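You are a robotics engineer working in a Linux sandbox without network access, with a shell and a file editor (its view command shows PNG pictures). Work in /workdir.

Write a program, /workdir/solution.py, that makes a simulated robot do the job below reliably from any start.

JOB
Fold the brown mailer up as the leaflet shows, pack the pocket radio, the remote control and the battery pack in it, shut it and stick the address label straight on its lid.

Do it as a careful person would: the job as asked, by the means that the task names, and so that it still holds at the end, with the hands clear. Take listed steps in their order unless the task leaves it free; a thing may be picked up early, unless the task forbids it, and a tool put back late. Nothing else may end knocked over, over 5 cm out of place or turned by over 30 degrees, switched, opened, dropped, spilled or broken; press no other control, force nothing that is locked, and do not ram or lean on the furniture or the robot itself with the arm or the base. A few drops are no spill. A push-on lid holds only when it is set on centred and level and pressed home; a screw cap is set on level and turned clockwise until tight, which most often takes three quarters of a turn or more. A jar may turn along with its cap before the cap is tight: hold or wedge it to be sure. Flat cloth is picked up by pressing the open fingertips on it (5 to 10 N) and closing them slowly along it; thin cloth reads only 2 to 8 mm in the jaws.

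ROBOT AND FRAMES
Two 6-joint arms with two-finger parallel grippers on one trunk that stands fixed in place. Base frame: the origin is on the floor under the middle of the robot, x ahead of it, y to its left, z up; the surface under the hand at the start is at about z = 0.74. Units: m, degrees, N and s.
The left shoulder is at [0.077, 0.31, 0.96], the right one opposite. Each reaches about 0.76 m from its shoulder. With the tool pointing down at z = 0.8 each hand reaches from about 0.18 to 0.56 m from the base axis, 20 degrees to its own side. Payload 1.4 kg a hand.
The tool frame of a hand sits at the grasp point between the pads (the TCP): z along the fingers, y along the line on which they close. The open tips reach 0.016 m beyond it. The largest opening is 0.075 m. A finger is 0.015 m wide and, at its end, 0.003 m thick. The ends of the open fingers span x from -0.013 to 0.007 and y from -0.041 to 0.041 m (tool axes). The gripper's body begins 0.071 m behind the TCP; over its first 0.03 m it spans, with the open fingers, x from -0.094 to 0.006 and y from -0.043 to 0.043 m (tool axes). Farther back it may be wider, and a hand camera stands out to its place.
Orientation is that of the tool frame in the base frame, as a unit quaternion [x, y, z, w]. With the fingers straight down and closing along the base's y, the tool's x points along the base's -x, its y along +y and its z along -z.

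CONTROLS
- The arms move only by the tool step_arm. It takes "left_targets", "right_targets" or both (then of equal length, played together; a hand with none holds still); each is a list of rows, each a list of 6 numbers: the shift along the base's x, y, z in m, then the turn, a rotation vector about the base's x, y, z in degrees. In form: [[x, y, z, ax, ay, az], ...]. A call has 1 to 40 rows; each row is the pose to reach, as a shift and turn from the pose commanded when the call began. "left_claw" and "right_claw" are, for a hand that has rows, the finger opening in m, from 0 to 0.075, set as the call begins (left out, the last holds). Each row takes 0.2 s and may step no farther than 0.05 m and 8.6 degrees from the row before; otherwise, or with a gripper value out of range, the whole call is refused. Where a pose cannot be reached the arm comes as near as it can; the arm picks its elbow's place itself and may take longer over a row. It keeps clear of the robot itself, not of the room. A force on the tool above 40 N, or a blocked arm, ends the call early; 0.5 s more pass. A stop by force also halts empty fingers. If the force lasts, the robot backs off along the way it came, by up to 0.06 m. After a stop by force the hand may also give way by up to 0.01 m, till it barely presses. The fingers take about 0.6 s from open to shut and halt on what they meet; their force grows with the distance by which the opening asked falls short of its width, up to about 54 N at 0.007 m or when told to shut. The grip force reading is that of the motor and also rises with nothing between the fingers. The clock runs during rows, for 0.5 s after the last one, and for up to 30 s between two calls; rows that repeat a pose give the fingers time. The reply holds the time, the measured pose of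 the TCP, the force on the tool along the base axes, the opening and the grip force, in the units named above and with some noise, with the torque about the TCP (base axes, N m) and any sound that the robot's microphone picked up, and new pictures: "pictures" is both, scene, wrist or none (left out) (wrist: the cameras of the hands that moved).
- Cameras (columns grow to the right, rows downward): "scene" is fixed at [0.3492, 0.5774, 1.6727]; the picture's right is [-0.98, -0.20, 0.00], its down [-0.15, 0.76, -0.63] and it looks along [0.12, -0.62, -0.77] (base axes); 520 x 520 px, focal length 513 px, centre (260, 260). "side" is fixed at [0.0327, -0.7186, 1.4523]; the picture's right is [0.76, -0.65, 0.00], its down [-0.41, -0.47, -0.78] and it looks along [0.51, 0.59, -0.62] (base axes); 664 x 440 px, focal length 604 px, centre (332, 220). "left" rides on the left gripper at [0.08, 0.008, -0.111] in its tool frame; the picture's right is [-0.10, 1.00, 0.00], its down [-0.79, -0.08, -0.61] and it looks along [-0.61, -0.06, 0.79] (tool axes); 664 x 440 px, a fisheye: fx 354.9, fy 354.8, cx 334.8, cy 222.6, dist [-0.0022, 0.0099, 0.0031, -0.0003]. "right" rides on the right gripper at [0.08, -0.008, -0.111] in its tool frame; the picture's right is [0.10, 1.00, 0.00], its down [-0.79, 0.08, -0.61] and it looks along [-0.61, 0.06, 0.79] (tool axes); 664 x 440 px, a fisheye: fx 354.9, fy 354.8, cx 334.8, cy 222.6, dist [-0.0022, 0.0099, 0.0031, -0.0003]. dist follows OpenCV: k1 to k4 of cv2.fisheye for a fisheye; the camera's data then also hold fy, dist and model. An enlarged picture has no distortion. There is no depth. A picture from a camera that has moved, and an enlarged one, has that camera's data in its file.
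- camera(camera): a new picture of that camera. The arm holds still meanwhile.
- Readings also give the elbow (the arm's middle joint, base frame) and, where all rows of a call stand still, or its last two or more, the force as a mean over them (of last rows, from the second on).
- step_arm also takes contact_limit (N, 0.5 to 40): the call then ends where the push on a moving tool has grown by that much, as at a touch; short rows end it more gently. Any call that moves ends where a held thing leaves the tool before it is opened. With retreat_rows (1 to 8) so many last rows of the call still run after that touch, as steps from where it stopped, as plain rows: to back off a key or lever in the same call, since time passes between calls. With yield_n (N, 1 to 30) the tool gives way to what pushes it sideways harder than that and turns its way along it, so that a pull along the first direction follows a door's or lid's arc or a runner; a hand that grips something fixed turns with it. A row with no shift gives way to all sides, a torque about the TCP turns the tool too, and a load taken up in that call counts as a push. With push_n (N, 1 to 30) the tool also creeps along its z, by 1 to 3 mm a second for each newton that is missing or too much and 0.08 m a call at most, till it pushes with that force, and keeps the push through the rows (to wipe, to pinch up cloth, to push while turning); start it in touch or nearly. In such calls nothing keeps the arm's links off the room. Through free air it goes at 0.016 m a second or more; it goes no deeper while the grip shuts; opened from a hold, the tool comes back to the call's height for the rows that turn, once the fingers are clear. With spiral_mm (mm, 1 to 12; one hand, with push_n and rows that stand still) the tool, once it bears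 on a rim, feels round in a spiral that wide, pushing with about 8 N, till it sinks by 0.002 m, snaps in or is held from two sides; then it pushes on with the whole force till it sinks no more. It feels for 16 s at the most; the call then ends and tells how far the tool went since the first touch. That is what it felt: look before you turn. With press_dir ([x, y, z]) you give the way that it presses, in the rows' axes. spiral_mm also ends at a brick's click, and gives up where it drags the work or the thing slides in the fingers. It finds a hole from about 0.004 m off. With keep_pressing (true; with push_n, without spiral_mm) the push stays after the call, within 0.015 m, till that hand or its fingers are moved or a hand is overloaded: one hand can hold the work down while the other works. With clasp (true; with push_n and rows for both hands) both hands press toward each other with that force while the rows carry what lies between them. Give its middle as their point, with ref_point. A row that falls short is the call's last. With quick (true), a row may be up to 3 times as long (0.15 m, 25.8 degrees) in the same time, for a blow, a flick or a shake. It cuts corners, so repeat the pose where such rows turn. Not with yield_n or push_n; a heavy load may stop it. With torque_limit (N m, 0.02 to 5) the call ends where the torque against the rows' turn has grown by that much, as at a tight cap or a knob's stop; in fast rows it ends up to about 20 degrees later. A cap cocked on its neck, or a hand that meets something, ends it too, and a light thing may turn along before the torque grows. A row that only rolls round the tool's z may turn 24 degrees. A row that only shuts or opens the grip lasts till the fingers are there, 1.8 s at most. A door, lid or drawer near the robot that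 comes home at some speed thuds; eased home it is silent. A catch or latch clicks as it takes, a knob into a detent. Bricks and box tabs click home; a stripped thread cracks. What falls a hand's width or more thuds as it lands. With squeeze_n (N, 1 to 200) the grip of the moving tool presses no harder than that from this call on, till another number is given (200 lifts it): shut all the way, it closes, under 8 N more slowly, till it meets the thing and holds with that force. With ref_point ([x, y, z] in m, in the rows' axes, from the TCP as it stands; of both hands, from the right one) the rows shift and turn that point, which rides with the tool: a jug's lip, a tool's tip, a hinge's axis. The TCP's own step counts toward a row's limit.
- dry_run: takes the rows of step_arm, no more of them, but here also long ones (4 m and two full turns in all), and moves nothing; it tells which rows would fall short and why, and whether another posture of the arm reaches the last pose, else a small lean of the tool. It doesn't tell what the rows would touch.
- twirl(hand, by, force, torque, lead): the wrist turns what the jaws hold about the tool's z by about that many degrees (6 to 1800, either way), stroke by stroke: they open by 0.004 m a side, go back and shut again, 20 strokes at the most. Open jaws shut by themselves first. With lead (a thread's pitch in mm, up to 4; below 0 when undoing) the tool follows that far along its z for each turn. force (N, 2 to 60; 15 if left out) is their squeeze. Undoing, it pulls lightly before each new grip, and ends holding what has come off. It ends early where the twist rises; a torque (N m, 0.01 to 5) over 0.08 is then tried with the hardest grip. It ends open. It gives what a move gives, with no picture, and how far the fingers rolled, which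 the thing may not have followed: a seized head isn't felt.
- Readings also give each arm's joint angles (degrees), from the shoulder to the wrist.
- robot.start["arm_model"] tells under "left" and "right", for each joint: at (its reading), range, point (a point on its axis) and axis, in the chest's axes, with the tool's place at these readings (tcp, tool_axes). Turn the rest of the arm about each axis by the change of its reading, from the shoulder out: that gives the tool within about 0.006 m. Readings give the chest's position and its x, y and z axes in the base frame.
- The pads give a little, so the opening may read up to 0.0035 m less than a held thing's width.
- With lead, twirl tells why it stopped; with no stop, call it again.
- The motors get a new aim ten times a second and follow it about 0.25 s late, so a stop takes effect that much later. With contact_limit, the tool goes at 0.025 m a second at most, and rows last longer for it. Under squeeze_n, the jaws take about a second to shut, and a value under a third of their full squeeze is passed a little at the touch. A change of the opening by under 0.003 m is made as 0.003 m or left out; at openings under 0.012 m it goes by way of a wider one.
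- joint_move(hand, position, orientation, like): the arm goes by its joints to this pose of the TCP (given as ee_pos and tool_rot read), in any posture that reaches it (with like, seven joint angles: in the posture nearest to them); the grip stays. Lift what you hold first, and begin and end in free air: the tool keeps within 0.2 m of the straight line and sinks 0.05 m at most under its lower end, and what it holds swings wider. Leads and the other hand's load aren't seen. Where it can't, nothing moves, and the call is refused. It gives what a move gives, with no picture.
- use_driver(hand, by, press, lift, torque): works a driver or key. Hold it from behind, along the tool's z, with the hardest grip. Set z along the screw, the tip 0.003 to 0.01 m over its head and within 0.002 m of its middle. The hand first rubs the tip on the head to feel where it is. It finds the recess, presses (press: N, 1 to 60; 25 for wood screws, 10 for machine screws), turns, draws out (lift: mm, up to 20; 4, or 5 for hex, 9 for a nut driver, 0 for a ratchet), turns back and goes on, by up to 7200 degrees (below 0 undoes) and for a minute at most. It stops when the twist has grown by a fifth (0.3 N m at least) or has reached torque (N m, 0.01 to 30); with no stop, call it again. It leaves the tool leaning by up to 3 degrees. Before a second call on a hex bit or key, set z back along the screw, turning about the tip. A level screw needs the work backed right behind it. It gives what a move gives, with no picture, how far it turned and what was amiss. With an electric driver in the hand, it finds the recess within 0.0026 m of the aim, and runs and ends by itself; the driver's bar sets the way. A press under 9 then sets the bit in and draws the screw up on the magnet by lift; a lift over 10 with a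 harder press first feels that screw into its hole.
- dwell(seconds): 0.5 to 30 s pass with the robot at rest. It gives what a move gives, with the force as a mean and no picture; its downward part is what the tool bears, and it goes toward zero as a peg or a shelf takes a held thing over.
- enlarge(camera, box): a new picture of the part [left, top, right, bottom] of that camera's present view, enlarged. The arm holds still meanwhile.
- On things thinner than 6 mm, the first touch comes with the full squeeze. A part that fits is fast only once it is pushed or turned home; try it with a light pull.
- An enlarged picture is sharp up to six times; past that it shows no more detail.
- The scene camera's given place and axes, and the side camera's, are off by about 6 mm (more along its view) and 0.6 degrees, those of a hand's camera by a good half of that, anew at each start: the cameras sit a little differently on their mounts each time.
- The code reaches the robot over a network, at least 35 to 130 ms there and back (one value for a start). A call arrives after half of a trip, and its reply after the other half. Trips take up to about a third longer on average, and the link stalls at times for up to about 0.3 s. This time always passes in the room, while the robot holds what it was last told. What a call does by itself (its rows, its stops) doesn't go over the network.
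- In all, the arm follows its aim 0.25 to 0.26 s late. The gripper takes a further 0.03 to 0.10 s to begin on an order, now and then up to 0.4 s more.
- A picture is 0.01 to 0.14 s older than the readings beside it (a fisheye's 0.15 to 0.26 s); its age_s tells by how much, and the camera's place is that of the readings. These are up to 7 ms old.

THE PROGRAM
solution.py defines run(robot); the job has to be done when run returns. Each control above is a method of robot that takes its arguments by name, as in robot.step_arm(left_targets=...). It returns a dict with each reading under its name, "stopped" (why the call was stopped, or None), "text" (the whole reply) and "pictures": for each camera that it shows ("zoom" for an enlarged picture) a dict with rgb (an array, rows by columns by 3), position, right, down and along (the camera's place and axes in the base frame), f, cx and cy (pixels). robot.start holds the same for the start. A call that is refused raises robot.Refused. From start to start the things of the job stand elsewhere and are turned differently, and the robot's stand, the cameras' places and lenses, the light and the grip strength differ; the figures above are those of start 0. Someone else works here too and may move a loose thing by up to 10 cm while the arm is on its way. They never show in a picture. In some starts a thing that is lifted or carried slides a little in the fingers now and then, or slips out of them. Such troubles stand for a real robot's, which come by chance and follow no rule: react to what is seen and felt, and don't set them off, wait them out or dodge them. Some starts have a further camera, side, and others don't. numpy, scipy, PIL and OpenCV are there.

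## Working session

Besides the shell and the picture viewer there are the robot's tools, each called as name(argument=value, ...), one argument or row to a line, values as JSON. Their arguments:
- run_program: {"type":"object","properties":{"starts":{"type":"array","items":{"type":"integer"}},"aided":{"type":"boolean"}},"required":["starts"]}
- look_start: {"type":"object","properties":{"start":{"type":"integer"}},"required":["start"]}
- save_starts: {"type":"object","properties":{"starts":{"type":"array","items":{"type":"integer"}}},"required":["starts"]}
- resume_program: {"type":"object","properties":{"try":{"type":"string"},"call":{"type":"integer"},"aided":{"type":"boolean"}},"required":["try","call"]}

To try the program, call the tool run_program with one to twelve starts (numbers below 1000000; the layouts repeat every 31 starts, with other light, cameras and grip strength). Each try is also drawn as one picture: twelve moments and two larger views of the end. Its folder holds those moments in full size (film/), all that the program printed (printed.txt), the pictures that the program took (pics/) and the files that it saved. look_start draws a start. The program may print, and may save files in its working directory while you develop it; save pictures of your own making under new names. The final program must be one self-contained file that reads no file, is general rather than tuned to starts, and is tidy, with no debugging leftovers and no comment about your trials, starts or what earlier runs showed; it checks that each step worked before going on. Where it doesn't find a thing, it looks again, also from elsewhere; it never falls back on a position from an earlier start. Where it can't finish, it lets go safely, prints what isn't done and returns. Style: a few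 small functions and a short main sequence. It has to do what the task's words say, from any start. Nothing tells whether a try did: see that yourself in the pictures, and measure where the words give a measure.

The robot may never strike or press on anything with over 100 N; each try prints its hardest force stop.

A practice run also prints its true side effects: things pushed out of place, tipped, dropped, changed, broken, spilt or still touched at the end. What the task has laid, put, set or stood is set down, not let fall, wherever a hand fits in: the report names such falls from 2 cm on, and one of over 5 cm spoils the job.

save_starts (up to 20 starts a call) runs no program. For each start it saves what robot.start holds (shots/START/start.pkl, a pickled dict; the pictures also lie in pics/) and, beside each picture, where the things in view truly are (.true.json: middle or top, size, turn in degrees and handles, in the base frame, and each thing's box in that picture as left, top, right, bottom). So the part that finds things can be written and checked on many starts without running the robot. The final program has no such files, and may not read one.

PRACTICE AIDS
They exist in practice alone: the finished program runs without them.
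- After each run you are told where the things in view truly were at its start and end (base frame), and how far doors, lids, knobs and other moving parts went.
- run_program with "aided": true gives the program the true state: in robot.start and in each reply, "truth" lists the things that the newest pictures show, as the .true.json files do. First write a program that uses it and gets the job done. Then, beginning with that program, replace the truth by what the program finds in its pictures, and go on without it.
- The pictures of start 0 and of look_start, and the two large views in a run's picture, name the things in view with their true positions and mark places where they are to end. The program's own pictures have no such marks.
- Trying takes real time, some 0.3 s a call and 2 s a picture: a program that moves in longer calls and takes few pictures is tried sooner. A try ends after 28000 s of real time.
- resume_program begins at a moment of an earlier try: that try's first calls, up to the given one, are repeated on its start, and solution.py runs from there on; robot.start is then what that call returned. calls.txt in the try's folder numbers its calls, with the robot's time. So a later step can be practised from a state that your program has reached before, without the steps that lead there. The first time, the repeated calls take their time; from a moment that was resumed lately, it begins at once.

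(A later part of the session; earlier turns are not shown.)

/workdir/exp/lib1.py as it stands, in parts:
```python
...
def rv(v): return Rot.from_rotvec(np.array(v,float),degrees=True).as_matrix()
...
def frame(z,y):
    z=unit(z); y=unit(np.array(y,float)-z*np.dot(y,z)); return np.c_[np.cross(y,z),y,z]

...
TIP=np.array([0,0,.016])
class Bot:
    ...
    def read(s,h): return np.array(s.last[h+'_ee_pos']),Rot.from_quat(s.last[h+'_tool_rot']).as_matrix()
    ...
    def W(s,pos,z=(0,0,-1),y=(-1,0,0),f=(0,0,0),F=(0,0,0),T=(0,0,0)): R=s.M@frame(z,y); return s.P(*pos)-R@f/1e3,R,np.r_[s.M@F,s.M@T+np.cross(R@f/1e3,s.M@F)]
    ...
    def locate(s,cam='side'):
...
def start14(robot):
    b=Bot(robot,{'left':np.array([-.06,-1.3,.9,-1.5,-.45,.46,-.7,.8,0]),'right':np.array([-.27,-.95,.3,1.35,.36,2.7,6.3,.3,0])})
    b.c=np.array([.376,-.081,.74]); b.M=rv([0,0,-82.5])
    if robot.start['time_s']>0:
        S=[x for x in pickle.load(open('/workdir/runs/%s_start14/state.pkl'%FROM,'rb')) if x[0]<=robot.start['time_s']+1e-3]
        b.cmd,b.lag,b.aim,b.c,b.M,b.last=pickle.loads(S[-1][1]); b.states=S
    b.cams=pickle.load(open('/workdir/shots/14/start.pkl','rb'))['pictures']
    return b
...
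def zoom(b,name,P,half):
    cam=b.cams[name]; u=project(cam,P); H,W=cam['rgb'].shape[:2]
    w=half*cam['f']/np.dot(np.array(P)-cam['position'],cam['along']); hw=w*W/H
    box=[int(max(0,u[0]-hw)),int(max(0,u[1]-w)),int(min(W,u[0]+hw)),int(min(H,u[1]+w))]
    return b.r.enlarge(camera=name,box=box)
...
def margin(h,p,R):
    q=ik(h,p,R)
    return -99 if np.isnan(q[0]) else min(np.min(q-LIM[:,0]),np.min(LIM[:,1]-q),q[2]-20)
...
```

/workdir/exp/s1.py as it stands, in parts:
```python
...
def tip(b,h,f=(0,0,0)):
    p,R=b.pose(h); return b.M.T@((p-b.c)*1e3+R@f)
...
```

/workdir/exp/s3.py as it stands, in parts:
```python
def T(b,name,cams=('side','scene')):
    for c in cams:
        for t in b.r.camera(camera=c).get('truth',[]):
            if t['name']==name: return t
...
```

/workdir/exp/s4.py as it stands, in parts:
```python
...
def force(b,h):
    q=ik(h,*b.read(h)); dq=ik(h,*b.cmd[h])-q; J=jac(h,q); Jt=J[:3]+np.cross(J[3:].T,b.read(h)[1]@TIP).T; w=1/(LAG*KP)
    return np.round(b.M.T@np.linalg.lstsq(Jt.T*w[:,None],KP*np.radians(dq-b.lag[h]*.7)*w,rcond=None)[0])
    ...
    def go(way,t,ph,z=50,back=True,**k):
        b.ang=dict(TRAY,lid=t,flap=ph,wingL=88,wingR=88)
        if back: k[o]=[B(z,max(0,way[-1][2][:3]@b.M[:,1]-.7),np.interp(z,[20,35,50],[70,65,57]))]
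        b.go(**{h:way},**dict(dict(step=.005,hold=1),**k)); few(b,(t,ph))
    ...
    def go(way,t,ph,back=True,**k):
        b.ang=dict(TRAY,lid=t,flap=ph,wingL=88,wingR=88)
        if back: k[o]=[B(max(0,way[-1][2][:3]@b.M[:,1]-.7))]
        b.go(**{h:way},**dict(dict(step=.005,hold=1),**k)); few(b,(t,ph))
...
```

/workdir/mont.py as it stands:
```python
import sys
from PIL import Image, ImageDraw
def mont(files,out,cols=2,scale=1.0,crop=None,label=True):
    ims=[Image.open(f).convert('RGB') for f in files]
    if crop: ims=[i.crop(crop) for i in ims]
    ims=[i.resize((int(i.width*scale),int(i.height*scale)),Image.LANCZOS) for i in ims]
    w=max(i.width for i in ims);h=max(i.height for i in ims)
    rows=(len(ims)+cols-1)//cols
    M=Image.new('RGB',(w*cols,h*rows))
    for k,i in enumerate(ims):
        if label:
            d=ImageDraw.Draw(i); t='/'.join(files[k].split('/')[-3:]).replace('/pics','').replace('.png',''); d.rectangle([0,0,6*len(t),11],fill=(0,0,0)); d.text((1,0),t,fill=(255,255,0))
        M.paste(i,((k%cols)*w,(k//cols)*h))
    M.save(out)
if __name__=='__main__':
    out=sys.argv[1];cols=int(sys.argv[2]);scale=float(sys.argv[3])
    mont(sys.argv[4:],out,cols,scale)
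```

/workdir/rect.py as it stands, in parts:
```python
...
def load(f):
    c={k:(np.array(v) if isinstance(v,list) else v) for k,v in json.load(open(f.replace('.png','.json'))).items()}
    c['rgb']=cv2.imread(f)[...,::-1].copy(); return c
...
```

View /workdir/v/a.png

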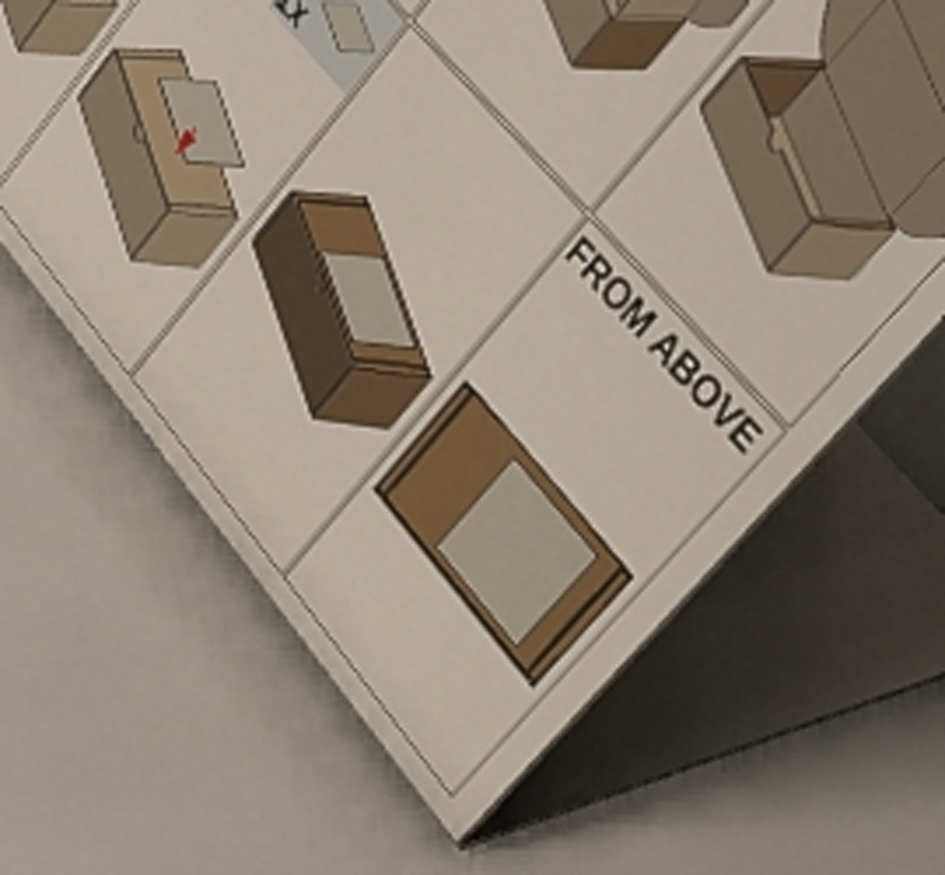

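```bash
cd /workdir; cat > t.py <<'E'
import json,glob,numpy as np
exec(open('exp/lib1.py').read())
L={}
for n in range(31):
    for f in glob.glob(f'/workdir/shots/{n}/pics/*.true.json'):
        d=json.load(open(f)); d=d['things'] if isinstance(d,dict) and 'things' in d else d
        for t in d:
            if t['name']=='address label': L[n]=(*t['centre'][:2],t['yaw'])
L['box']=(.42,-.02,-90); L['b2']=(.42,-.12,-90); L['b3']=(.46,-.05,-90); L['b4']=(.42,-.05,-60)
def best(x,y,yaw,sy,pitch,X=0):
    M=rv([0,0,yaw]); p=np.array([x,y,.815])+M@[X/1e3,-.032,0]; ok=[]
    for r in range(20,101,5):
        R=M@rv([r,0,0])@frame((0,0,-1),(0,sy,0))@rv([0,pitch,0])
        if margin('right',p-R@TIP,R)>4: ok.append(r)
    return max(ok) if ok else 0
for k,(x,y,yaw) in L.items():
    print(k,(x,y,yaw),'camR',[best(x,y,yaw,-1,p) for p in (60,40,20,0,-20,-40,-60)],'camL',[best(x,y,yaw,1,p) for p in (-60,-40,-20,0,20,40,60,80)])
E
python3 t.py
```

```text
0 (0.534, -0.466, -98.0) camR [85, 80, 70, 70, 75, 80, 0] camL [75, 70, 70, 75, 80, 90, 0, 0]
1 (0.389, -0.352, -75.0) camR [65, 55, 40, 35, 0, 85, 0] camL [45, 35, 45, 70, 85, 80, 0, 0]
2 (0.504, -0.5, -99.0) camR [80, 75, 70, 70, 75, 85, 0] camL [70, 65, 70, 75, 80, 90, 0, 0]
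3 (0.487, -0.308, -94.0) camR [75, 80, 70, 65, 65, 70, 0] camL [0, 75, 65, 65, 70, 75, 80, 0]
4 (0.397, -0.51, -84.0) camR [50, 50, 60, 0, 0, 0, 0] camL [45, 55, 70, 80, 80, 60, 0, 0]
5 (0.522, -0.347, -117.0) camR [0, 80, 85, 75, 65, 65, 65] camL [0, 0, 75, 70, 65, 70, 75, 85]
6 (0.479, -0.516, -94.0) camR [75, 65, 65, 70, 80, 0, 0] camL [65, 65, 70, 75, 85, 80, 0, 0]
7 (0.442, -0.45, -83.0) camR [60, 60, 60, 65, 0, 0, 0] camL [55, 55, 65, 75, 85, 80, 0, 0]
8 (0.462, -0.326, -75.0) camR [75, 65, 60, 60, 70, 0, 0] camL [60, 60, 60, 70, 80, 80, 0, 0]
9 (0.469, -0.514, -72.0) camR [50, 60, 70, 80, 0, 0, 0] camL [50, 65, 80, 85, 80, 0, 0, 0]
10 (0.522, -0.373, -107.0) camR [75, 85, 75, 70, 65, 70, 75] camL [0, 80, 70, 65, 70, 75, 85, 0]
11 (0.532, -0.379, -61.0) camR [60, 60, 70, 75, 0, 0, 0] camL [55, 65, 75, 85, 85, 0, 0, 0]
12 (0.444, -0.49, -90.0) camR [65, 60, 60, 65, 80, 0, 0] camL [55, 60, 65, 75, 85, 80, 0, 0]
13 (0.548, -0.413, -102.0) camR [90, 85, 75, 70, 70, 75, 85] camL [85, 75, 70, 70, 75, 85, 85, 0]
14 (0.449, -0.428, -71.0) camR [50, 55, 60, 0, 0, 0, 0] camL [50, 55, 70, 80, 80, 60, 0, 0]
15 (0.479, -0.481, -86.0) camR [70, 65, 65, 70, 80, 0, 0] camL [60, 60, 70, 80, 85, 80, 0, 0]
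16 (0.406, -0.369, -66.0) camR [50, 45, 45, 0, 0, 0, 0] camL [40, 40, 65, 80, 80, 70, 0, 0]
17 (0.551, -0.448, -58.0) camR [60, 65, 75, 85, 0, 0, 0] camL [60, 75, 85, 90, 75, 0, 0, 0]
18 (0.411, -0.52, -94.0) camR [65, 60, 60, 65, 0, 0, 0] camL [55, 55, 65, 75, 85, 80, 0, 0]
19 (0.385, -0.313, -82.0) camR [75, 70, 50, 40, 50, 0, 80] camL [0, 45, 40, 50, 75, 80, 70, 0]
20 (0.592, -0.301, -103.0) camR [0, 90, 85, 80, 75, 75, 80] camL [0, 85, 75, 75, 75, 80, 90, 50]
21 (0.429, -0.439, -69.0) camR [45, 50, 0, 0, 0, 0, 0] camL [45, 55, 70, 85, 85, 0, 0, 0]
22 (0.442, -0.397, -57.0) camR [0, 0, 0, 0, 0, 0, 0] camL [40, 60, 75, 85, 80, 0, 0, 0]
23 (0.428, -0.467, -94.0) camR [70, 60, 60, 65, 75, 0, 0] camL [60, 60, 60, 70, 80, 80, 0, 0]
24 (0.383, -0.373, -63.0) camR [40, 30, 0, 0, 0, 0, 0] camL [25, 35, 65, 85, 85, 65, 0, 0]
25 (0.505, -0.324, -126.0) camR [0, 70, 85, 80, 70, 60, 55] camL [0, 0, 85, 70, 65, 60, 60, 65]
26 (0.422, -0.282, -114.0) camR [0, 80, 85, 75, 60, 45, 50] camL [0, 85, 0, 0, 50, 55, 60, 70]
27 (0.393, -0.326, -84.0) camR [80, 70, 50, 45, 50, 0, 80] camL [0, 45, 40, 55, 75, 80, 70, 0]
28 (0.458, -0.49, -64.0) camR [0, 0, 0, 85, 0, 0, 0] camL [50, 65, 80, 85, 75, 0, 0, 0]
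29 (0.434, -0.381, -72.0) camR [55, 55, 55, 0, 0, 0, 0] camL [50, 55, 65, 75, 85, 75, 0, 0]
30 (0.435, -0.468, -90.0) camR [65, 60, 60, 65, 0, 0, 0] camL [55, 60, 65, 75, 85, 80, 0, 0]
box (0.42, -0.02, -90) camR [0, 0, 85, 85, 75, 65, 55] camL [0, 0, 0, 75, 65, 60, 55, 0]
b2 (0.42, -0.12, -90) camR [0, 80, 85, 75, 65, 55, 55] camL [0, 0, 0, 65, 60, 60, 65, 75]
b3 (0.46, -0.05, -90) camR [0, 70, 85, 80, 70, 65, 60] camL [0, 0, 85, 75, 65, 65, 65, 70]
b4 (0.42, -0.05, -60) camR [75, 80, 75, 65, 65, 70, 80] camL [0, 75, 65, 65, 70, 75, 85, 0]
```

```bash
cd /workdir; cat >> exp/s4.py <<'E'
def lab(b,tag,P):
    o=''
    for c in ('scene','side'):
        for t in zoom(b,c,P,.11).get('truth',[]):
            if 'label' in t['name']: o=o+' %s %s %s yaw %s tilt %s %s'%(t['name'][:5],np.round(b.M.T@(t['centre']-b.c)*1e3),t['size'],t['yaw'],t['tilt'],t.get('foot_top_z'))
    print(tag,np.round(tip(b,'right')),force(b,'right'),b.last['right_opening'],o)
def HL(roll,pitch): R=rv([roll,0,0])@frame((0,0,-1),(0,1,0))@rv([0,pitch,0]); return dict(z=R[:,2],y=R[:,1])
def pick_label(b,roll=68,pitch=20):
    b.c=np.array([.449,-.428,.815]); b.M=rv([0,0,-71]); W=b.W; H=HL(roll,pitch)
    b.go(right=[W((-40,-60,110),**HL(40,20)),W((0,-62,40),**H),W((0,-60,-2),**H)],right_claw=.026)
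    b.go(right=[W((0,-32,-2),**H)],step=.008); lab(b,'in',b.c); b.r.camera(camera='right')
    b.go(right=[W((0,-32,-2),**H)],right_claw=0,squeeze_n=200,hold=4); lab(b,'shut',b.c)
    b.go(right=[W((0,-32,20),**H)],step=.005); lab(b,'20',b.c)
    b.go(right=[W((0,-28,50),**H)],step=.005); lab(b,'50',b.c)
    b.go(right=[W((0,-20,100),**H)],step=.008,hold=5); lab(b,'100',b.c+[0,0,.05]); b.r.camera(camera='right')
E
cat > exp/e45.py <<'E'
FROM='094'
def run(robot):
    b=start14(robot); b.locate()
    b.go(right=[b.W((150,-40,150),z=(0,.2,-1),y=(-1,0,0)),b.W((300,-20,170),**HL(25,20))],right_claw=.026)
    pick_label(b)
E
./mk e45 453
```

```text
dry ok 21 calls
```

resume_program(
  try="runs/094_start14",
  call=453,
  aided=true,
)

```text
start 14: the program ran to its end; ended at 571 s after 21 calls; force stops 0; side effects: ml label is still touched; picture: runs/096_start14/film.png
truly, at the start (base frame, m): brown mailer middle [0.376, -0.081, 0.741], turned -82.0 degrees; pocket radio middle [0.334, 0.216, 0.748], turned -82.0 degrees; brown mailer inside top [0.38, -0.08, 0.743], turned -82.0 degrees; remote control middle [0.462, 0.275, 0.748], turned -116.0 degrees; battery pack middle [0.545, 0.192, 0.748], turned -96.0 degrees; address label middle [0.449, -0.428, 0.815], turned -71.0 degrees; brown mailer front wall middle [0.289, -0.093, 0.741], turned to 0.0 degrees (shut 90.0, open 0.0); brown mailer right front ear middle [0.306, -0.21, 0.741], turned to -0.0 degrees (shut 90.0, open 0.0); brown mailer right outer wall middle [0.393, -0.212, 0.741], turned to -0.0 degrees (shut 90.0, open 0.0); brown mailer left front ear middle [0.274, 0.025, 0.741], turned to -0.0 degrees (shut 90.0, open 0.0); brown mailer right wall top middle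 [0.398, -0.249, 0.741], turned to 0.0 degrees (shut 90.0, open 0.0); brown mailer back wall middle [0.463, -0.069, 0.741], turned to -0.0 degrees (shut 90.0, open 0.0); brown mailer left outer wall middle [0.358, 0.05, 0.741], turned to -0.0 degrees (shut 90.0, open 0.0); brown mailer right back ear middle [0.477, -0.187, 0.741], turned to 0.0 degrees (shut 90.0, open 0.0); brown mailer right inner wall middle [0.403, -0.286, 0.741], turned to 0.0 degrees (shut 90.0, open 0.0); brown mailer left wall top middle [0.353, 0.087, 0.741], turned to 0.0 degrees (shut 90.0, open 0.0)
truly, at the end (base frame, m): battery pack middle [0.566, 0.188, 0.748], turned -98.0 degrees; address label middle [0.447, -0.427, 0.84], turned -72.0 degrees; label feeder middle [0.474, -0.419, 0.789], turned -72.0 degrees; brown mailer left wall top middle [0.394, 0.086, 0.809], turned to 92.1 degrees (shut 90.0, open 0.0); brown mailer left outer wall middle [0.394, 0.089, 0.776], turned to 89.6 degrees (shut 90.0, open 0.0); brown mailer left inner wall middle [0.395, 0.082, 0.776], turned to 87.3 degrees (shut 90.0, open 0.0); brown mailer lid middle [0.4, -0.009, 0.807], turned to 91.4 degrees (shut 90.0, open 0.0); brown mailer back wall middle [0.453, -0.007, 0.776], turned to 91.1 degrees (shut 90.0, open 0.0); duster middle [0.495, -0.672, 0.761], its own corners [[0.571, -0.62, 0.741], [0.575, -0.698, 0.741], [0.419, -0.707, 0.741], [0.524, -0.63, 0.768]], 23% lying open; brown mailer front wall middle [0.345, -0.012, 0.775], turned to 89.3 degrees (shut 90.0, open 0.0); brown mailer right wall top middle [0.405, -0.104, 0.81], turned to 85.4 degrees (shut 90.0, open 0.0); brown mailer right lid wing middle [0.406, -0.097, 0.782], turned to 89.1 degrees (shut 90.0, open 0.0); brown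 mailer right inner wall middle [0.404, -0.101, 0.777], turned to 94.0 degrees (shut 90.0, open 0.0); brown mailer right outer wall middle [0.405, -0.108, 0.776], turned to 89.6 degrees (shut 90.0, open 0.0); teal shorts middle [0.589, 0.509, 0.776], its own corners (two of the hem, then the upper outer ends) [[0.539, 0.521, 0.741], [0.545, 0.403, 0.741], [0.655, 0.391, 0.744], [0.677, 0.54, 0.742]], the middle of its top edge [0.609, 0.433, 0.741], 18% lying open
truly, parts that move: brown mailer front wall turns from 90 (shut) to 0 (open) degrees: 0 at the start, 0 to 89.3 on the way, 89.3 at the end; brown mailer right front ear turns from 90 (shut) to 0 (open) degrees: -0 at the start, -0 to 89.5 on the way, 89.5 at the end; brown mailer right outer wall turns from 90 (shut) to 0 (open) degrees: -0 at the start, -0 to 89.6 on the way, 89.6 at the end; brown mailer left front ear turns from 90 (shut) to 0 (open) degrees: -0 at the start, -0 to 89.5 on the way, 89.5 at the end; brown mailer right wall top turns from 90 (shut) to 0 (open) degrees: 0 at the start, 0 to 85.4 on the way, 85.4 at the end; brown mailer back wall turns from 90 (shut) to 0 (open) degrees: -0 at the start, -0 to 91.1 on the way, 91.1 at the end; brown mailer left outer wall turns from 90 (shut) to 0 (open) degrees: -0 at the start, -0 to 89.6 on the way, 89.6 at the end; brown mailer right back ear turns from 90 (shut) to 0 (open) degrees: 0 at the start, 0 to 0 on the way, 0 at the end
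in [ -4. -34.  -4.] [1. 1. 0.] 0.026  addre [0. 0. 0.] [0.1, 0.091, 0.0] yaw -71.0 tilt 0 [0.814, 0.816] label [  0.  38. -38.] [0.12, 0.118, 0.075] yaw -71.0 tilt 0 [0.74, 0.815] addre [0. 0. 0.] [0.1, 0.091, 0.0] yaw -71.0 tilt 0 [0.814, 0.816] label [  0.  38. -38.] [0.12, 0.118, 0.075] yaw -71.0 tilt 0 [0.74, 0.815]
shut [ -4. -32.   8.] [ 2.  3. -2.] 0.0003  addre [0. 0. 5.] [0.1, 0.091, 0.0] yaw -71.0 tilt 0 [0.814, 0.826] label [  0.  38. -38.] [0.12, 0.118, 0.075] yaw -71.0 tilt 0 [0.74, 0.815] addre [0. 0. 5.] [0.1, 0.091, 0.0] yaw -71.0 tilt 0 [0.814, 0.826] label [  0.  38. -38.] [0.12, 0.118, 0.075] yaw -71.0 tilt 0 [0.74, 0.815]
20 [ -4. -33.  10.] [-1. -2.  2.] 0.0003  addre [0. 0. 6.] [0.1, 0.091, 0.0] yaw -71.0 tilt 0 [0.814, 0.827] label [  0.  38. -38.] [0.12, 0.118, 0.075] yaw -71.0 tilt 0 [0.74, 0.815] addre [0. 0. 6.] [0.1, 0.091, 0.0] yaw -71.0 tilt 0 [0.814, 0.827] label [  0.  38. -38.] [0.12, 0.118, 0.075] yaw -71.0 tilt 0 [0.74, 0.815]
50 [ -5. -33.  13.] [-1. -7.  9.] 0.0003  addre [-1. -1.  8.] [0.1, 0.091, 0.0] yaw -72.0 tilt 0 [0.814, 0.831] label [  0.  37. -38.] [0.12, 0.118, 0.075] yaw -72.0 tilt 0 [0.74, 0.815] addre [-1. -1.  8.] [0.1, 0.091, 0.0] yaw -72.0 tilt 0 [0.814, 0.831] label [  0.  37. -38.] [0.12, 0.118, 0.075] yaw -72.0 tilt 0 [0.74, 0.815]
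100 [ -6. -33.  38.] [-0. -5. 15.] 0.0003  addre [-2. -2. 25.] [0.1, 0.091, 0.0] yaw -72.0 tilt 12 [0.824, 0.856] label [ -0.  27. -26.] [0.12, 0.118, 0.075] yaw -72.0 tilt 12 [0.74, 0.838] addre [-2. -2. 25.] [0.1, 0.091, 0.0] yaw -72.0 tilt 12 [0.824, 0.856] label [ -0.  27. -26.] [0.12, 0.118, 0.075] yaw -72.0 tilt 12 [0.74, 0.838]
```

```bash
cd /workdir; python3 mont.py v/a.png 4 0.6 $(ls runs/096_start14/pics/*.png | tail -12)
```

```text
(no output)
```

View /workdir/v/a.png

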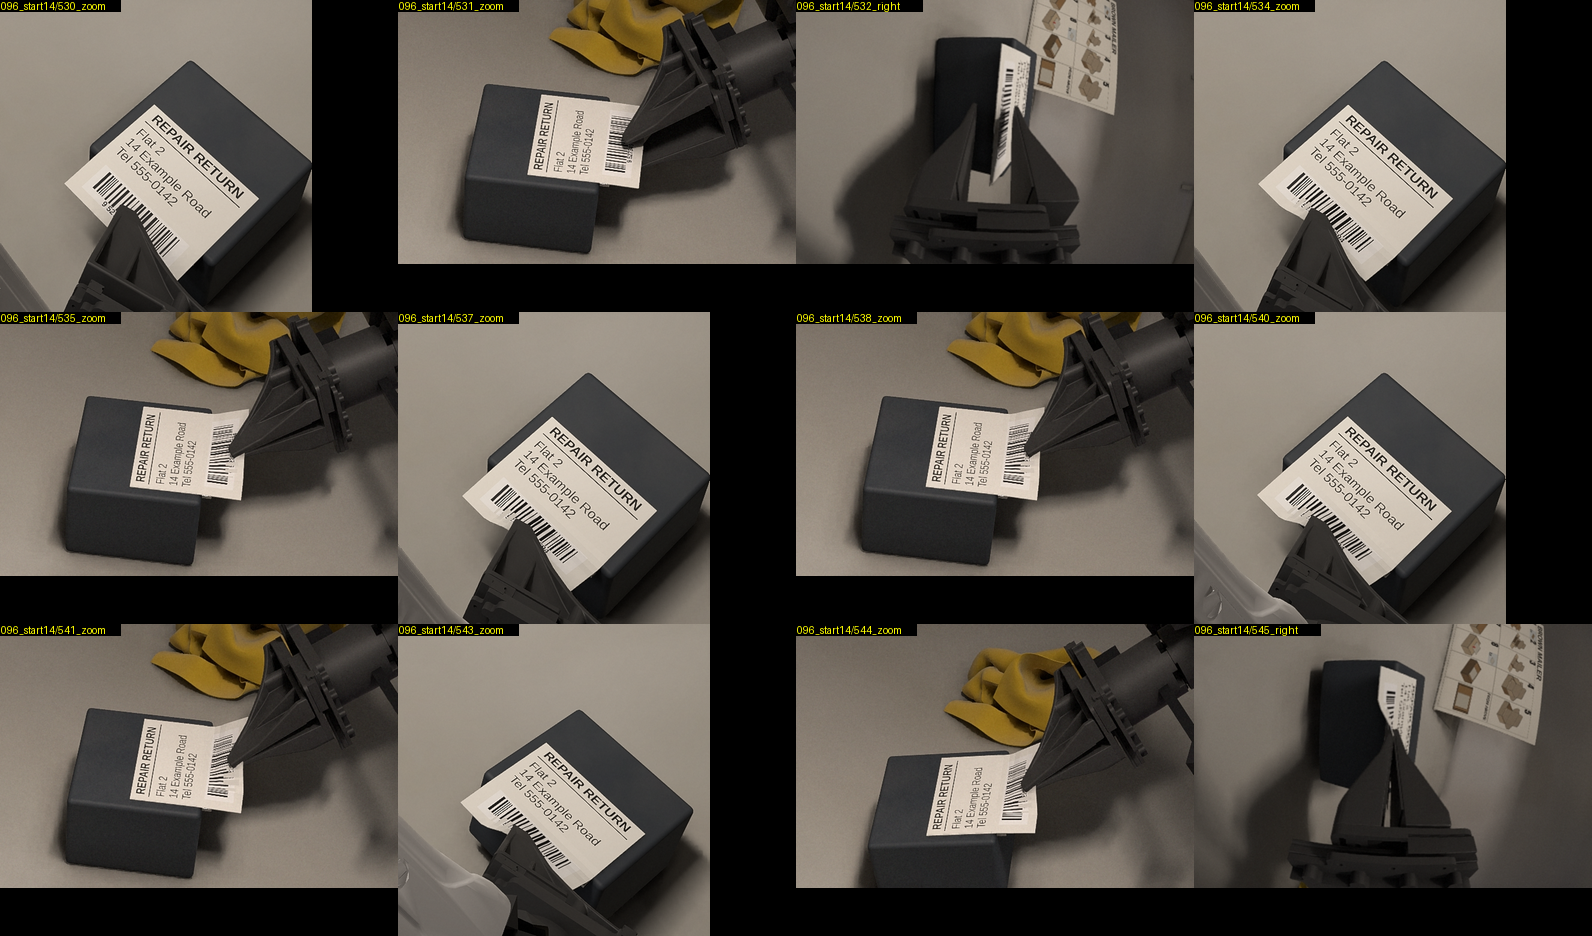

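```bash
cd /workdir; ls; cat mk; wc -l exp/*.py; cat exp/lib1.py
```

```text
O.pkl
cal.py
cal2.py
coll.py
dry.py
exp
force.py
geo.py
mk
mont.py
pics
rect.py
runs
shots
solution.py
start0
summ.py
t.py
top.py
v
#!/bin/bash
cd /workdir; cat exp/lib1.py exp/s1.py exp/s2.py exp/s3.py exp/s4.py exp/$1.py > solution.py; python3 dry.py $2 2>&1 | grep -v "^ \|Warning" | tail -30 | cut -c1-250
   17 exp/e1.py
   21 exp/e10.py
   30 exp/e11.py
   25 exp/e12.py
   16 exp/e13.py
   10 exp/e14.py
   16 exp/e15.py
    9 exp/e16.py
    6 exp/e17.py
   18 exp/e18.py
   25 exp/e19.py
   20 exp/e2.py
   11 exp/e20.py
   14 exp/e21.py
    8 exp/e22.py
    5 exp/e23.py
   12 exp/e24.py
    9 exp/e25.py
   20 exp/e26.py
   13 exp/e27.py
    9 exp/e28.py
   13 exp/e29.py
   16 exp/e3.py
   20 exp/e30.py
   11 exp/e31.py
   14 exp/e32.py
   10 exp/e33.py
    3 exp/e34.py
    3 exp/e35.py
    8 exp/e36.py
   10 exp/e37.py
   12 exp/e38.py
    3 exp/e39.py
   14 exp/e4.py
    3 exp/e40.py
    3 exp/e41.py
    3 exp/e42.py
    3 exp/e43.py
   11 exp/e44.py
    5 exp/e45.py
    7 exp/e5.py
    6 exp/e6.py
   16 exp/e7.py
    5 exp/e8.py
   17 exp/e9.py
   81 exp/lib0.py
  141 exp/lib1.py
   61 exp/model.py
   81 exp/s1.py
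  162 exp/s2.py
  235 exp/s3.py
   71 exp/s4.py
 1362 total
import numpy as np, cv2, pickle, time
from scipy.spatial.transform import Rotation as Rot, Slerp
np.set_printoptions(precision=4,suppress=True,linewidth=160)
HANDS=('left','right')
def rv(v): return Rot.from_rotvec(np.array(v,float),degrees=True).as_matrix()
def unit(v): v=np.array(v,float); return v/np.linalg.norm(v)
DOWN=np.diag([-1.,1,-1])
def frame(z,y):
    z=unit(z); y=unit(np.array(y,float)-z*np.dot(y,z)); return np.c_[np.cross(y,z),y,z]

LAG=np.array([.25,.65,.45,.4,.35,.3]); SAG=np.array([0,.9,0,2.6,0,0])
def torques(q):
    s=lambda a:np.sin(np.radians(a)); pit=q[1]+q[2]+q[3]
    t4=s(pit)*(.07+.1*s(q[4])); t3=t4+s(q[1]+q[2]-13.76)*.45
    return np.array([0,t3+s(q[1])*.75,t3,t4,0,0])
KP=np.array([80,80,80,20,12,10.])
TIP=np.array([0,0,.016])
class Bot:
    def __init__(s,robot,cal):
        s.r=robot; s.last=dict(robot.start); s.cal=cal; s.log=[]; s.n=0; s.states=[]
        s.cmd={h:s.read(h) for h in HANDS}; s.lag={h:np.zeros(6) for h in HANDS}
        s.aim={h:(*s.pose(h),np.zeros(6)) for h in HANDS}
    def read(s,h): return np.array(s.last[h+'_ee_pos']),Rot.from_quat(s.last[h+'_tool_rot']).as_matrix()
    def pose(s,h):
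        q=ik(h,*s.read(h)); p,R=fk(h,q+s.cal[h][:6]+SAG*torques(q)); return p+R@TIP+s.cal[h][6:9]/1e3,R
    def joints(s,h,p,R):
        q=ik(h,p-R@TIP-s.cal[h][6:9]/1e3,R)-s.cal[h][:6]; return q-SAG*torques(q)
    def rows(s,h,way,step,turn):
        p,R,F=s.aim[h]; out=[]
        for q,Q,G in way:
            w=Rot.from_matrix(Q@R.T).as_rotvec(degrees=True)
            n=int(max(1,np.ceil(max(np.linalg.norm(q-p)/step,np.linalg.norm(w)/turn,np.linalg.norm(G-F)/4)-1e-6)))
            out+=[(p+(q-p)*k/n,rv(w*k/n)@R,F+(G-F)*k/n) for k in range(1,n+1)]
            p,R,F=q,Q,G
        return out
    def go(s,left=None,right=None,step=.03,turn=6,hold=0,**kw):
        P={h:s.rows(h,w,step,turn) for h,w in (('left',left),('right',right)) if w is not None}
        n=max(len(v) for v in P.values())+hold; C={}
        for h in P:
            P[h]+= [P[h][-1]]*(n-len(P[h])); C[h]=[]; q0=s.joints(h,*s.aim[h][:2])
            for w in P[h]:
                q=s.joints(h,*w[:2])
                if not (np.all(q>LIM[:,0]+1) and np.all(q<LIM[:,1]-1)): raise RuntimeError(f'reach {h} {np.round(s.M.T@(w[0]-s.c)*1e3)} {q}')
                s.lag[h]=np.clip(s.lag[h]+3*(q-q0),-LAG,LAG); q0=q
                dq=np.degrees(jac(h,q).T@np.r_[w[2][:3],w[2][3:]+np.cross(w[1]@TIP,w[2][:3])]/KP) if w[2].any() else 0
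                C[h].append(fk(h,q+s.lag[h]+dq))
        if hasattr(type(s.r),'check'): s.r.check(s,P,kw)
        for a in range(0,n,40):
            k=dict(kw)
            if a+40<n: k.pop('pictures',None)
            for h in P:
                p,R=s.cmd[h]
                k[h+'_targets']=[[*map(float,q-p),*map(float,Rot.from_matrix(Q@R.T).as_rotvec(degrees=True))] for q,Q in C[h][a:a+40]]
                s.cmd[h]=C[h][a:a+40][-1]; s.aim[h]=P[h][a:a+40][-1]
            r=s.r.step_arm(**k); s.last.update(r); s.n+=1; s.log.append((dict(s.cmd),{k:v for k,v in r.items() if k!='pictures'}))
            s.states.append((r['time_s'],pickle.dumps((s.cmd,s.lag,s.aim,s.c,s.M,{k:v for k,v in s.last.items() if k!='pictures'})))); pickle.dump(s.states,open('state.pkl','wb'))
            for k in r:
                if 'reach' in k or 'micro' in k or 'sound' in k or 'hear' in k or 'click' in k: print('  !',k,r[k])
            if r['stopped'] or any('out of reach' in k for k in r):
                print('STOP',r['stopped'])
                for h in P: s.cmd[h]=s.read(h); s.aim[h]=(*s.pose(h),np.zeros(6))
                break
        return r
    def show(s,h,tag=''):
        p,R=s.pose(h); c,C,_=s.aim[h]
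        print(tag,h[0],'tip',np.round(s.M.T@(p-s.c)*1e3,1),'err',np.round(s.M.T@(p-c)*1e3,1),'F',np.round(s.M.T@s.last[h+'_ft_force'],0),'op',s.last[h+'_opening'])
    def P(s,x,y,z): return s.c+s.M@[x,y,z]/1e3
    def W(s,pos,z=(0,0,-1),y=(-1,0,0),f=(0,0,0),F=(0,0,0),T=(0,0,0)): R=s.M@frame(z,y); return s.P(*pos)-R@f/1e3,R,np.r_[s.M@F,s.M@T+np.cross(R@f/1e3,s.M@F)]
    def look(s,tag='',cam='side',at=(0,30,30),half=.16):
        r=zoom(s,cam,s.P(*at),half); o=''
        for t in r.get('truth',[]):
            if 'now' in t: o+=' %s=%.0f'%(''.join(w[:1] if w in('left','right') else w[:2] for w in t['name'].split()[2:]),t['now']) if abs(t['now'])>.6 else ''
            elif t['name']=='brown mailer': o+=' M%s/%.0f/%.0f'%(np.round(s.M.T@(t['centre']-s.c)*1e3).astype(int),t['yaw'],t['tilt'])
        print(tag,'>',o); return r
    def locate(s,cam='side'):
        A=[];B=[]
        K={'':(0,0),'front wall':(0,-54),'back wall':(0,54),'right outer wall':(98.3,0),'left outer wall':(-98.3,0)}
        for c in ('side','scene'):
            for t in zoom(s,c,s.P(0,0,0),.16).get('truth',[]):
                n=t['name'][13:]
                if t['name'].startswith('brown mailer') and n in K: A.append(K[n]); B.append((t.get('pivot') or t['centre'])[:2])
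        if len(set(A))<2: print('locate failed'); return
        A=np.array(A)@[1,1j]/1e3; B=np.array(B)@[1,1j]; a=np.angle(((B-B.mean())*np.conj(A-A.mean())).sum()); c=B.mean()-np.exp(1j*a)*A.mean()
        s.c=np.array([c.real,c.imag,.74]); s.M=rv([0,0,np.degrees(a)])
def start14(robot):
    b=Bot(robot,{'left':np.array([-.06,-1.3,.9,-1.5,-.45,.46,-.7,.8,0]),'right':np.array([-.27,-.95,.3,1.35,.36,2.7,6.3,.3,0])})
    b.c=np.array([.376,-.081,.74]); b.M=rv([0,0,-82.5])
    if robot.start['time_s']>0:
        S=[x for x in pickle.load(open('/workdir/runs/%s_start14/state.pkl'%FROM,'rb')) if x[0]<=robot.start['time_s']+1e-3]
        b.cmd,b.lag,b.aim,b.c,b.M,b.last=pickle.loads(S[-1][1]); b.states=S
    b.cams=pickle.load(open('/workdir/shots/14/start.pkl','rb'))['pictures']
    return b
def project(cam,P):
    d=np.asarray(P,float)-cam['position']; x,y,z=d@cam['right'],d@cam['down'],d@cam['along']
    if 'dist' in cam:
        r=np.hypot(x,y)+1e-12; t=np.arctan2(r,z); k=cam['dist']; t=t*(1+k[0]*t**2+k[1]*t**4+k[2]*t**6+k[3]*t**8)
        return np.stack([cam['f']*t*x/r+cam['cx'],cam['fy']*t*y/r+cam['cy']],-1)
    return np.stack([cam['f']*x/z+cam['cx'],cam['f']*y/z+cam['cy']],-1)
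def zoom(b,name,P,half):
    cam=b.cams[name]; u=project(cam,P); H,W=cam['rgb'].shape[:2]
    w=half*cam['f']/np.dot(np.array(P)-cam['position'],cam['along']); hw=w*W/H
    box=[int(max(0,u[0]-hw)),int(max(0,u[1]-w)),int(min(W,u[0]+hw)),int(min(H,u[1]+w))]
    return b.r.enlarge(camera=name,box=box)
LIM=np.array([[-148,173],[-88,118],[2,175],[-88,88],[2,178],[-118,118.]])
def ik(h,p,R):
    """joint angles (6) for a tool pose; nan where out of reach"""
    sg=1 if h=='right' else -1
    W=np.array(p)+R@[-.0444,0,-.1662]-[.06,-sg*.3,.96]
    az=np.arctan2(W[1],W[0]); e=np.array([np.cos(az),np.sin(az),0]); n=np.array([-e[1],e[0],0]); z=R[:,2]
    pitch=np.arctan2(z@e,z[2])%(2*np.pi); d=np.array([np.sin(pitch),np.cos(pitch)])
    a,c=np.array([W@e-.02,W[2]])-.0739*d
    L=np.hypot(a,c); k=(L*L-.264**2-.2522**2)/(2*.264*.2522)
    if abs(k)>1: return np.full(6,np.nan)
    el=np.arccos(k); q2=np.arctan2(a,c)-np.arctan2(.2522*np.sin(el),.264+.2522*k)
    q2,q3=np.degrees(q2),np.degrees(el)+13.76
    a5=-np.cos(pitch)*e+np.sin(pitch)*np.array([0,0,1.]); y0=np.cross(a5,z)
    return np.array([sg*np.degrees(az),q2,q3,np.degrees(pitch)-q2-q3,90+-sg*np.degrees(np.arcsin(z@n)),sg*np.degrees(np.arctan2(-R[:,1]@np.cross(z,y0),R[:,1]@y0))*-1])
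def margin(h,p,R):
    q=ik(h,p,R)
    return -99 if np.isnan(q[0]) else min(np.min(q-LIM[:,0]),np.min(LIM[:,1]-q),q[2]-20)
def fk(h,q):
    sg=1 if h=='right' else -1
    R=rv([0,0,sg*q[0]]); p=np.array([.06,-sg*.3,.96])+R@[.02,0,0]
    for a,L in ((q[1],.264),(q[2]-13.76,.2522),(q[3]+13.76,.0739)):
        R=R@rv([0,a,0]); p=p+R[:,2]*L
    R=R@rv([sg*(q[4]-90),0,0])@rv([0,0,sg*q[5]])
    return p+R@[.0444,0,.1662],R

def sd(a): return np.sin(np.radians(a))
def cd(a): return np.cos(np.radians(a))
def jac(h,q):
    p,R=fk(h,q); J=np.zeros((6,6))
    for j in range(6):
        a,A=fk(h,q+np.eye(6)[j]*.01); J[:3,j]=(a-p)/np.radians(.01); J[3:,j]=Rot.from_matrix(A@R.T).as_rotvec()/np.radians(.01)
    return J

def tilt(a,toward):
    """tool axis leaning a degrees from straight down toward a bearing in the box frame (0: +X, 90: +Y)"""
    return (sd(a)*cd(toward),sd(a)*sd(toward),-cd(a))

TRAY={k+s:90 for k in('fear','bear','outer','top','inner') for s in 'LR'}; TRAY.update(front=88,back=90,lid=5)
```

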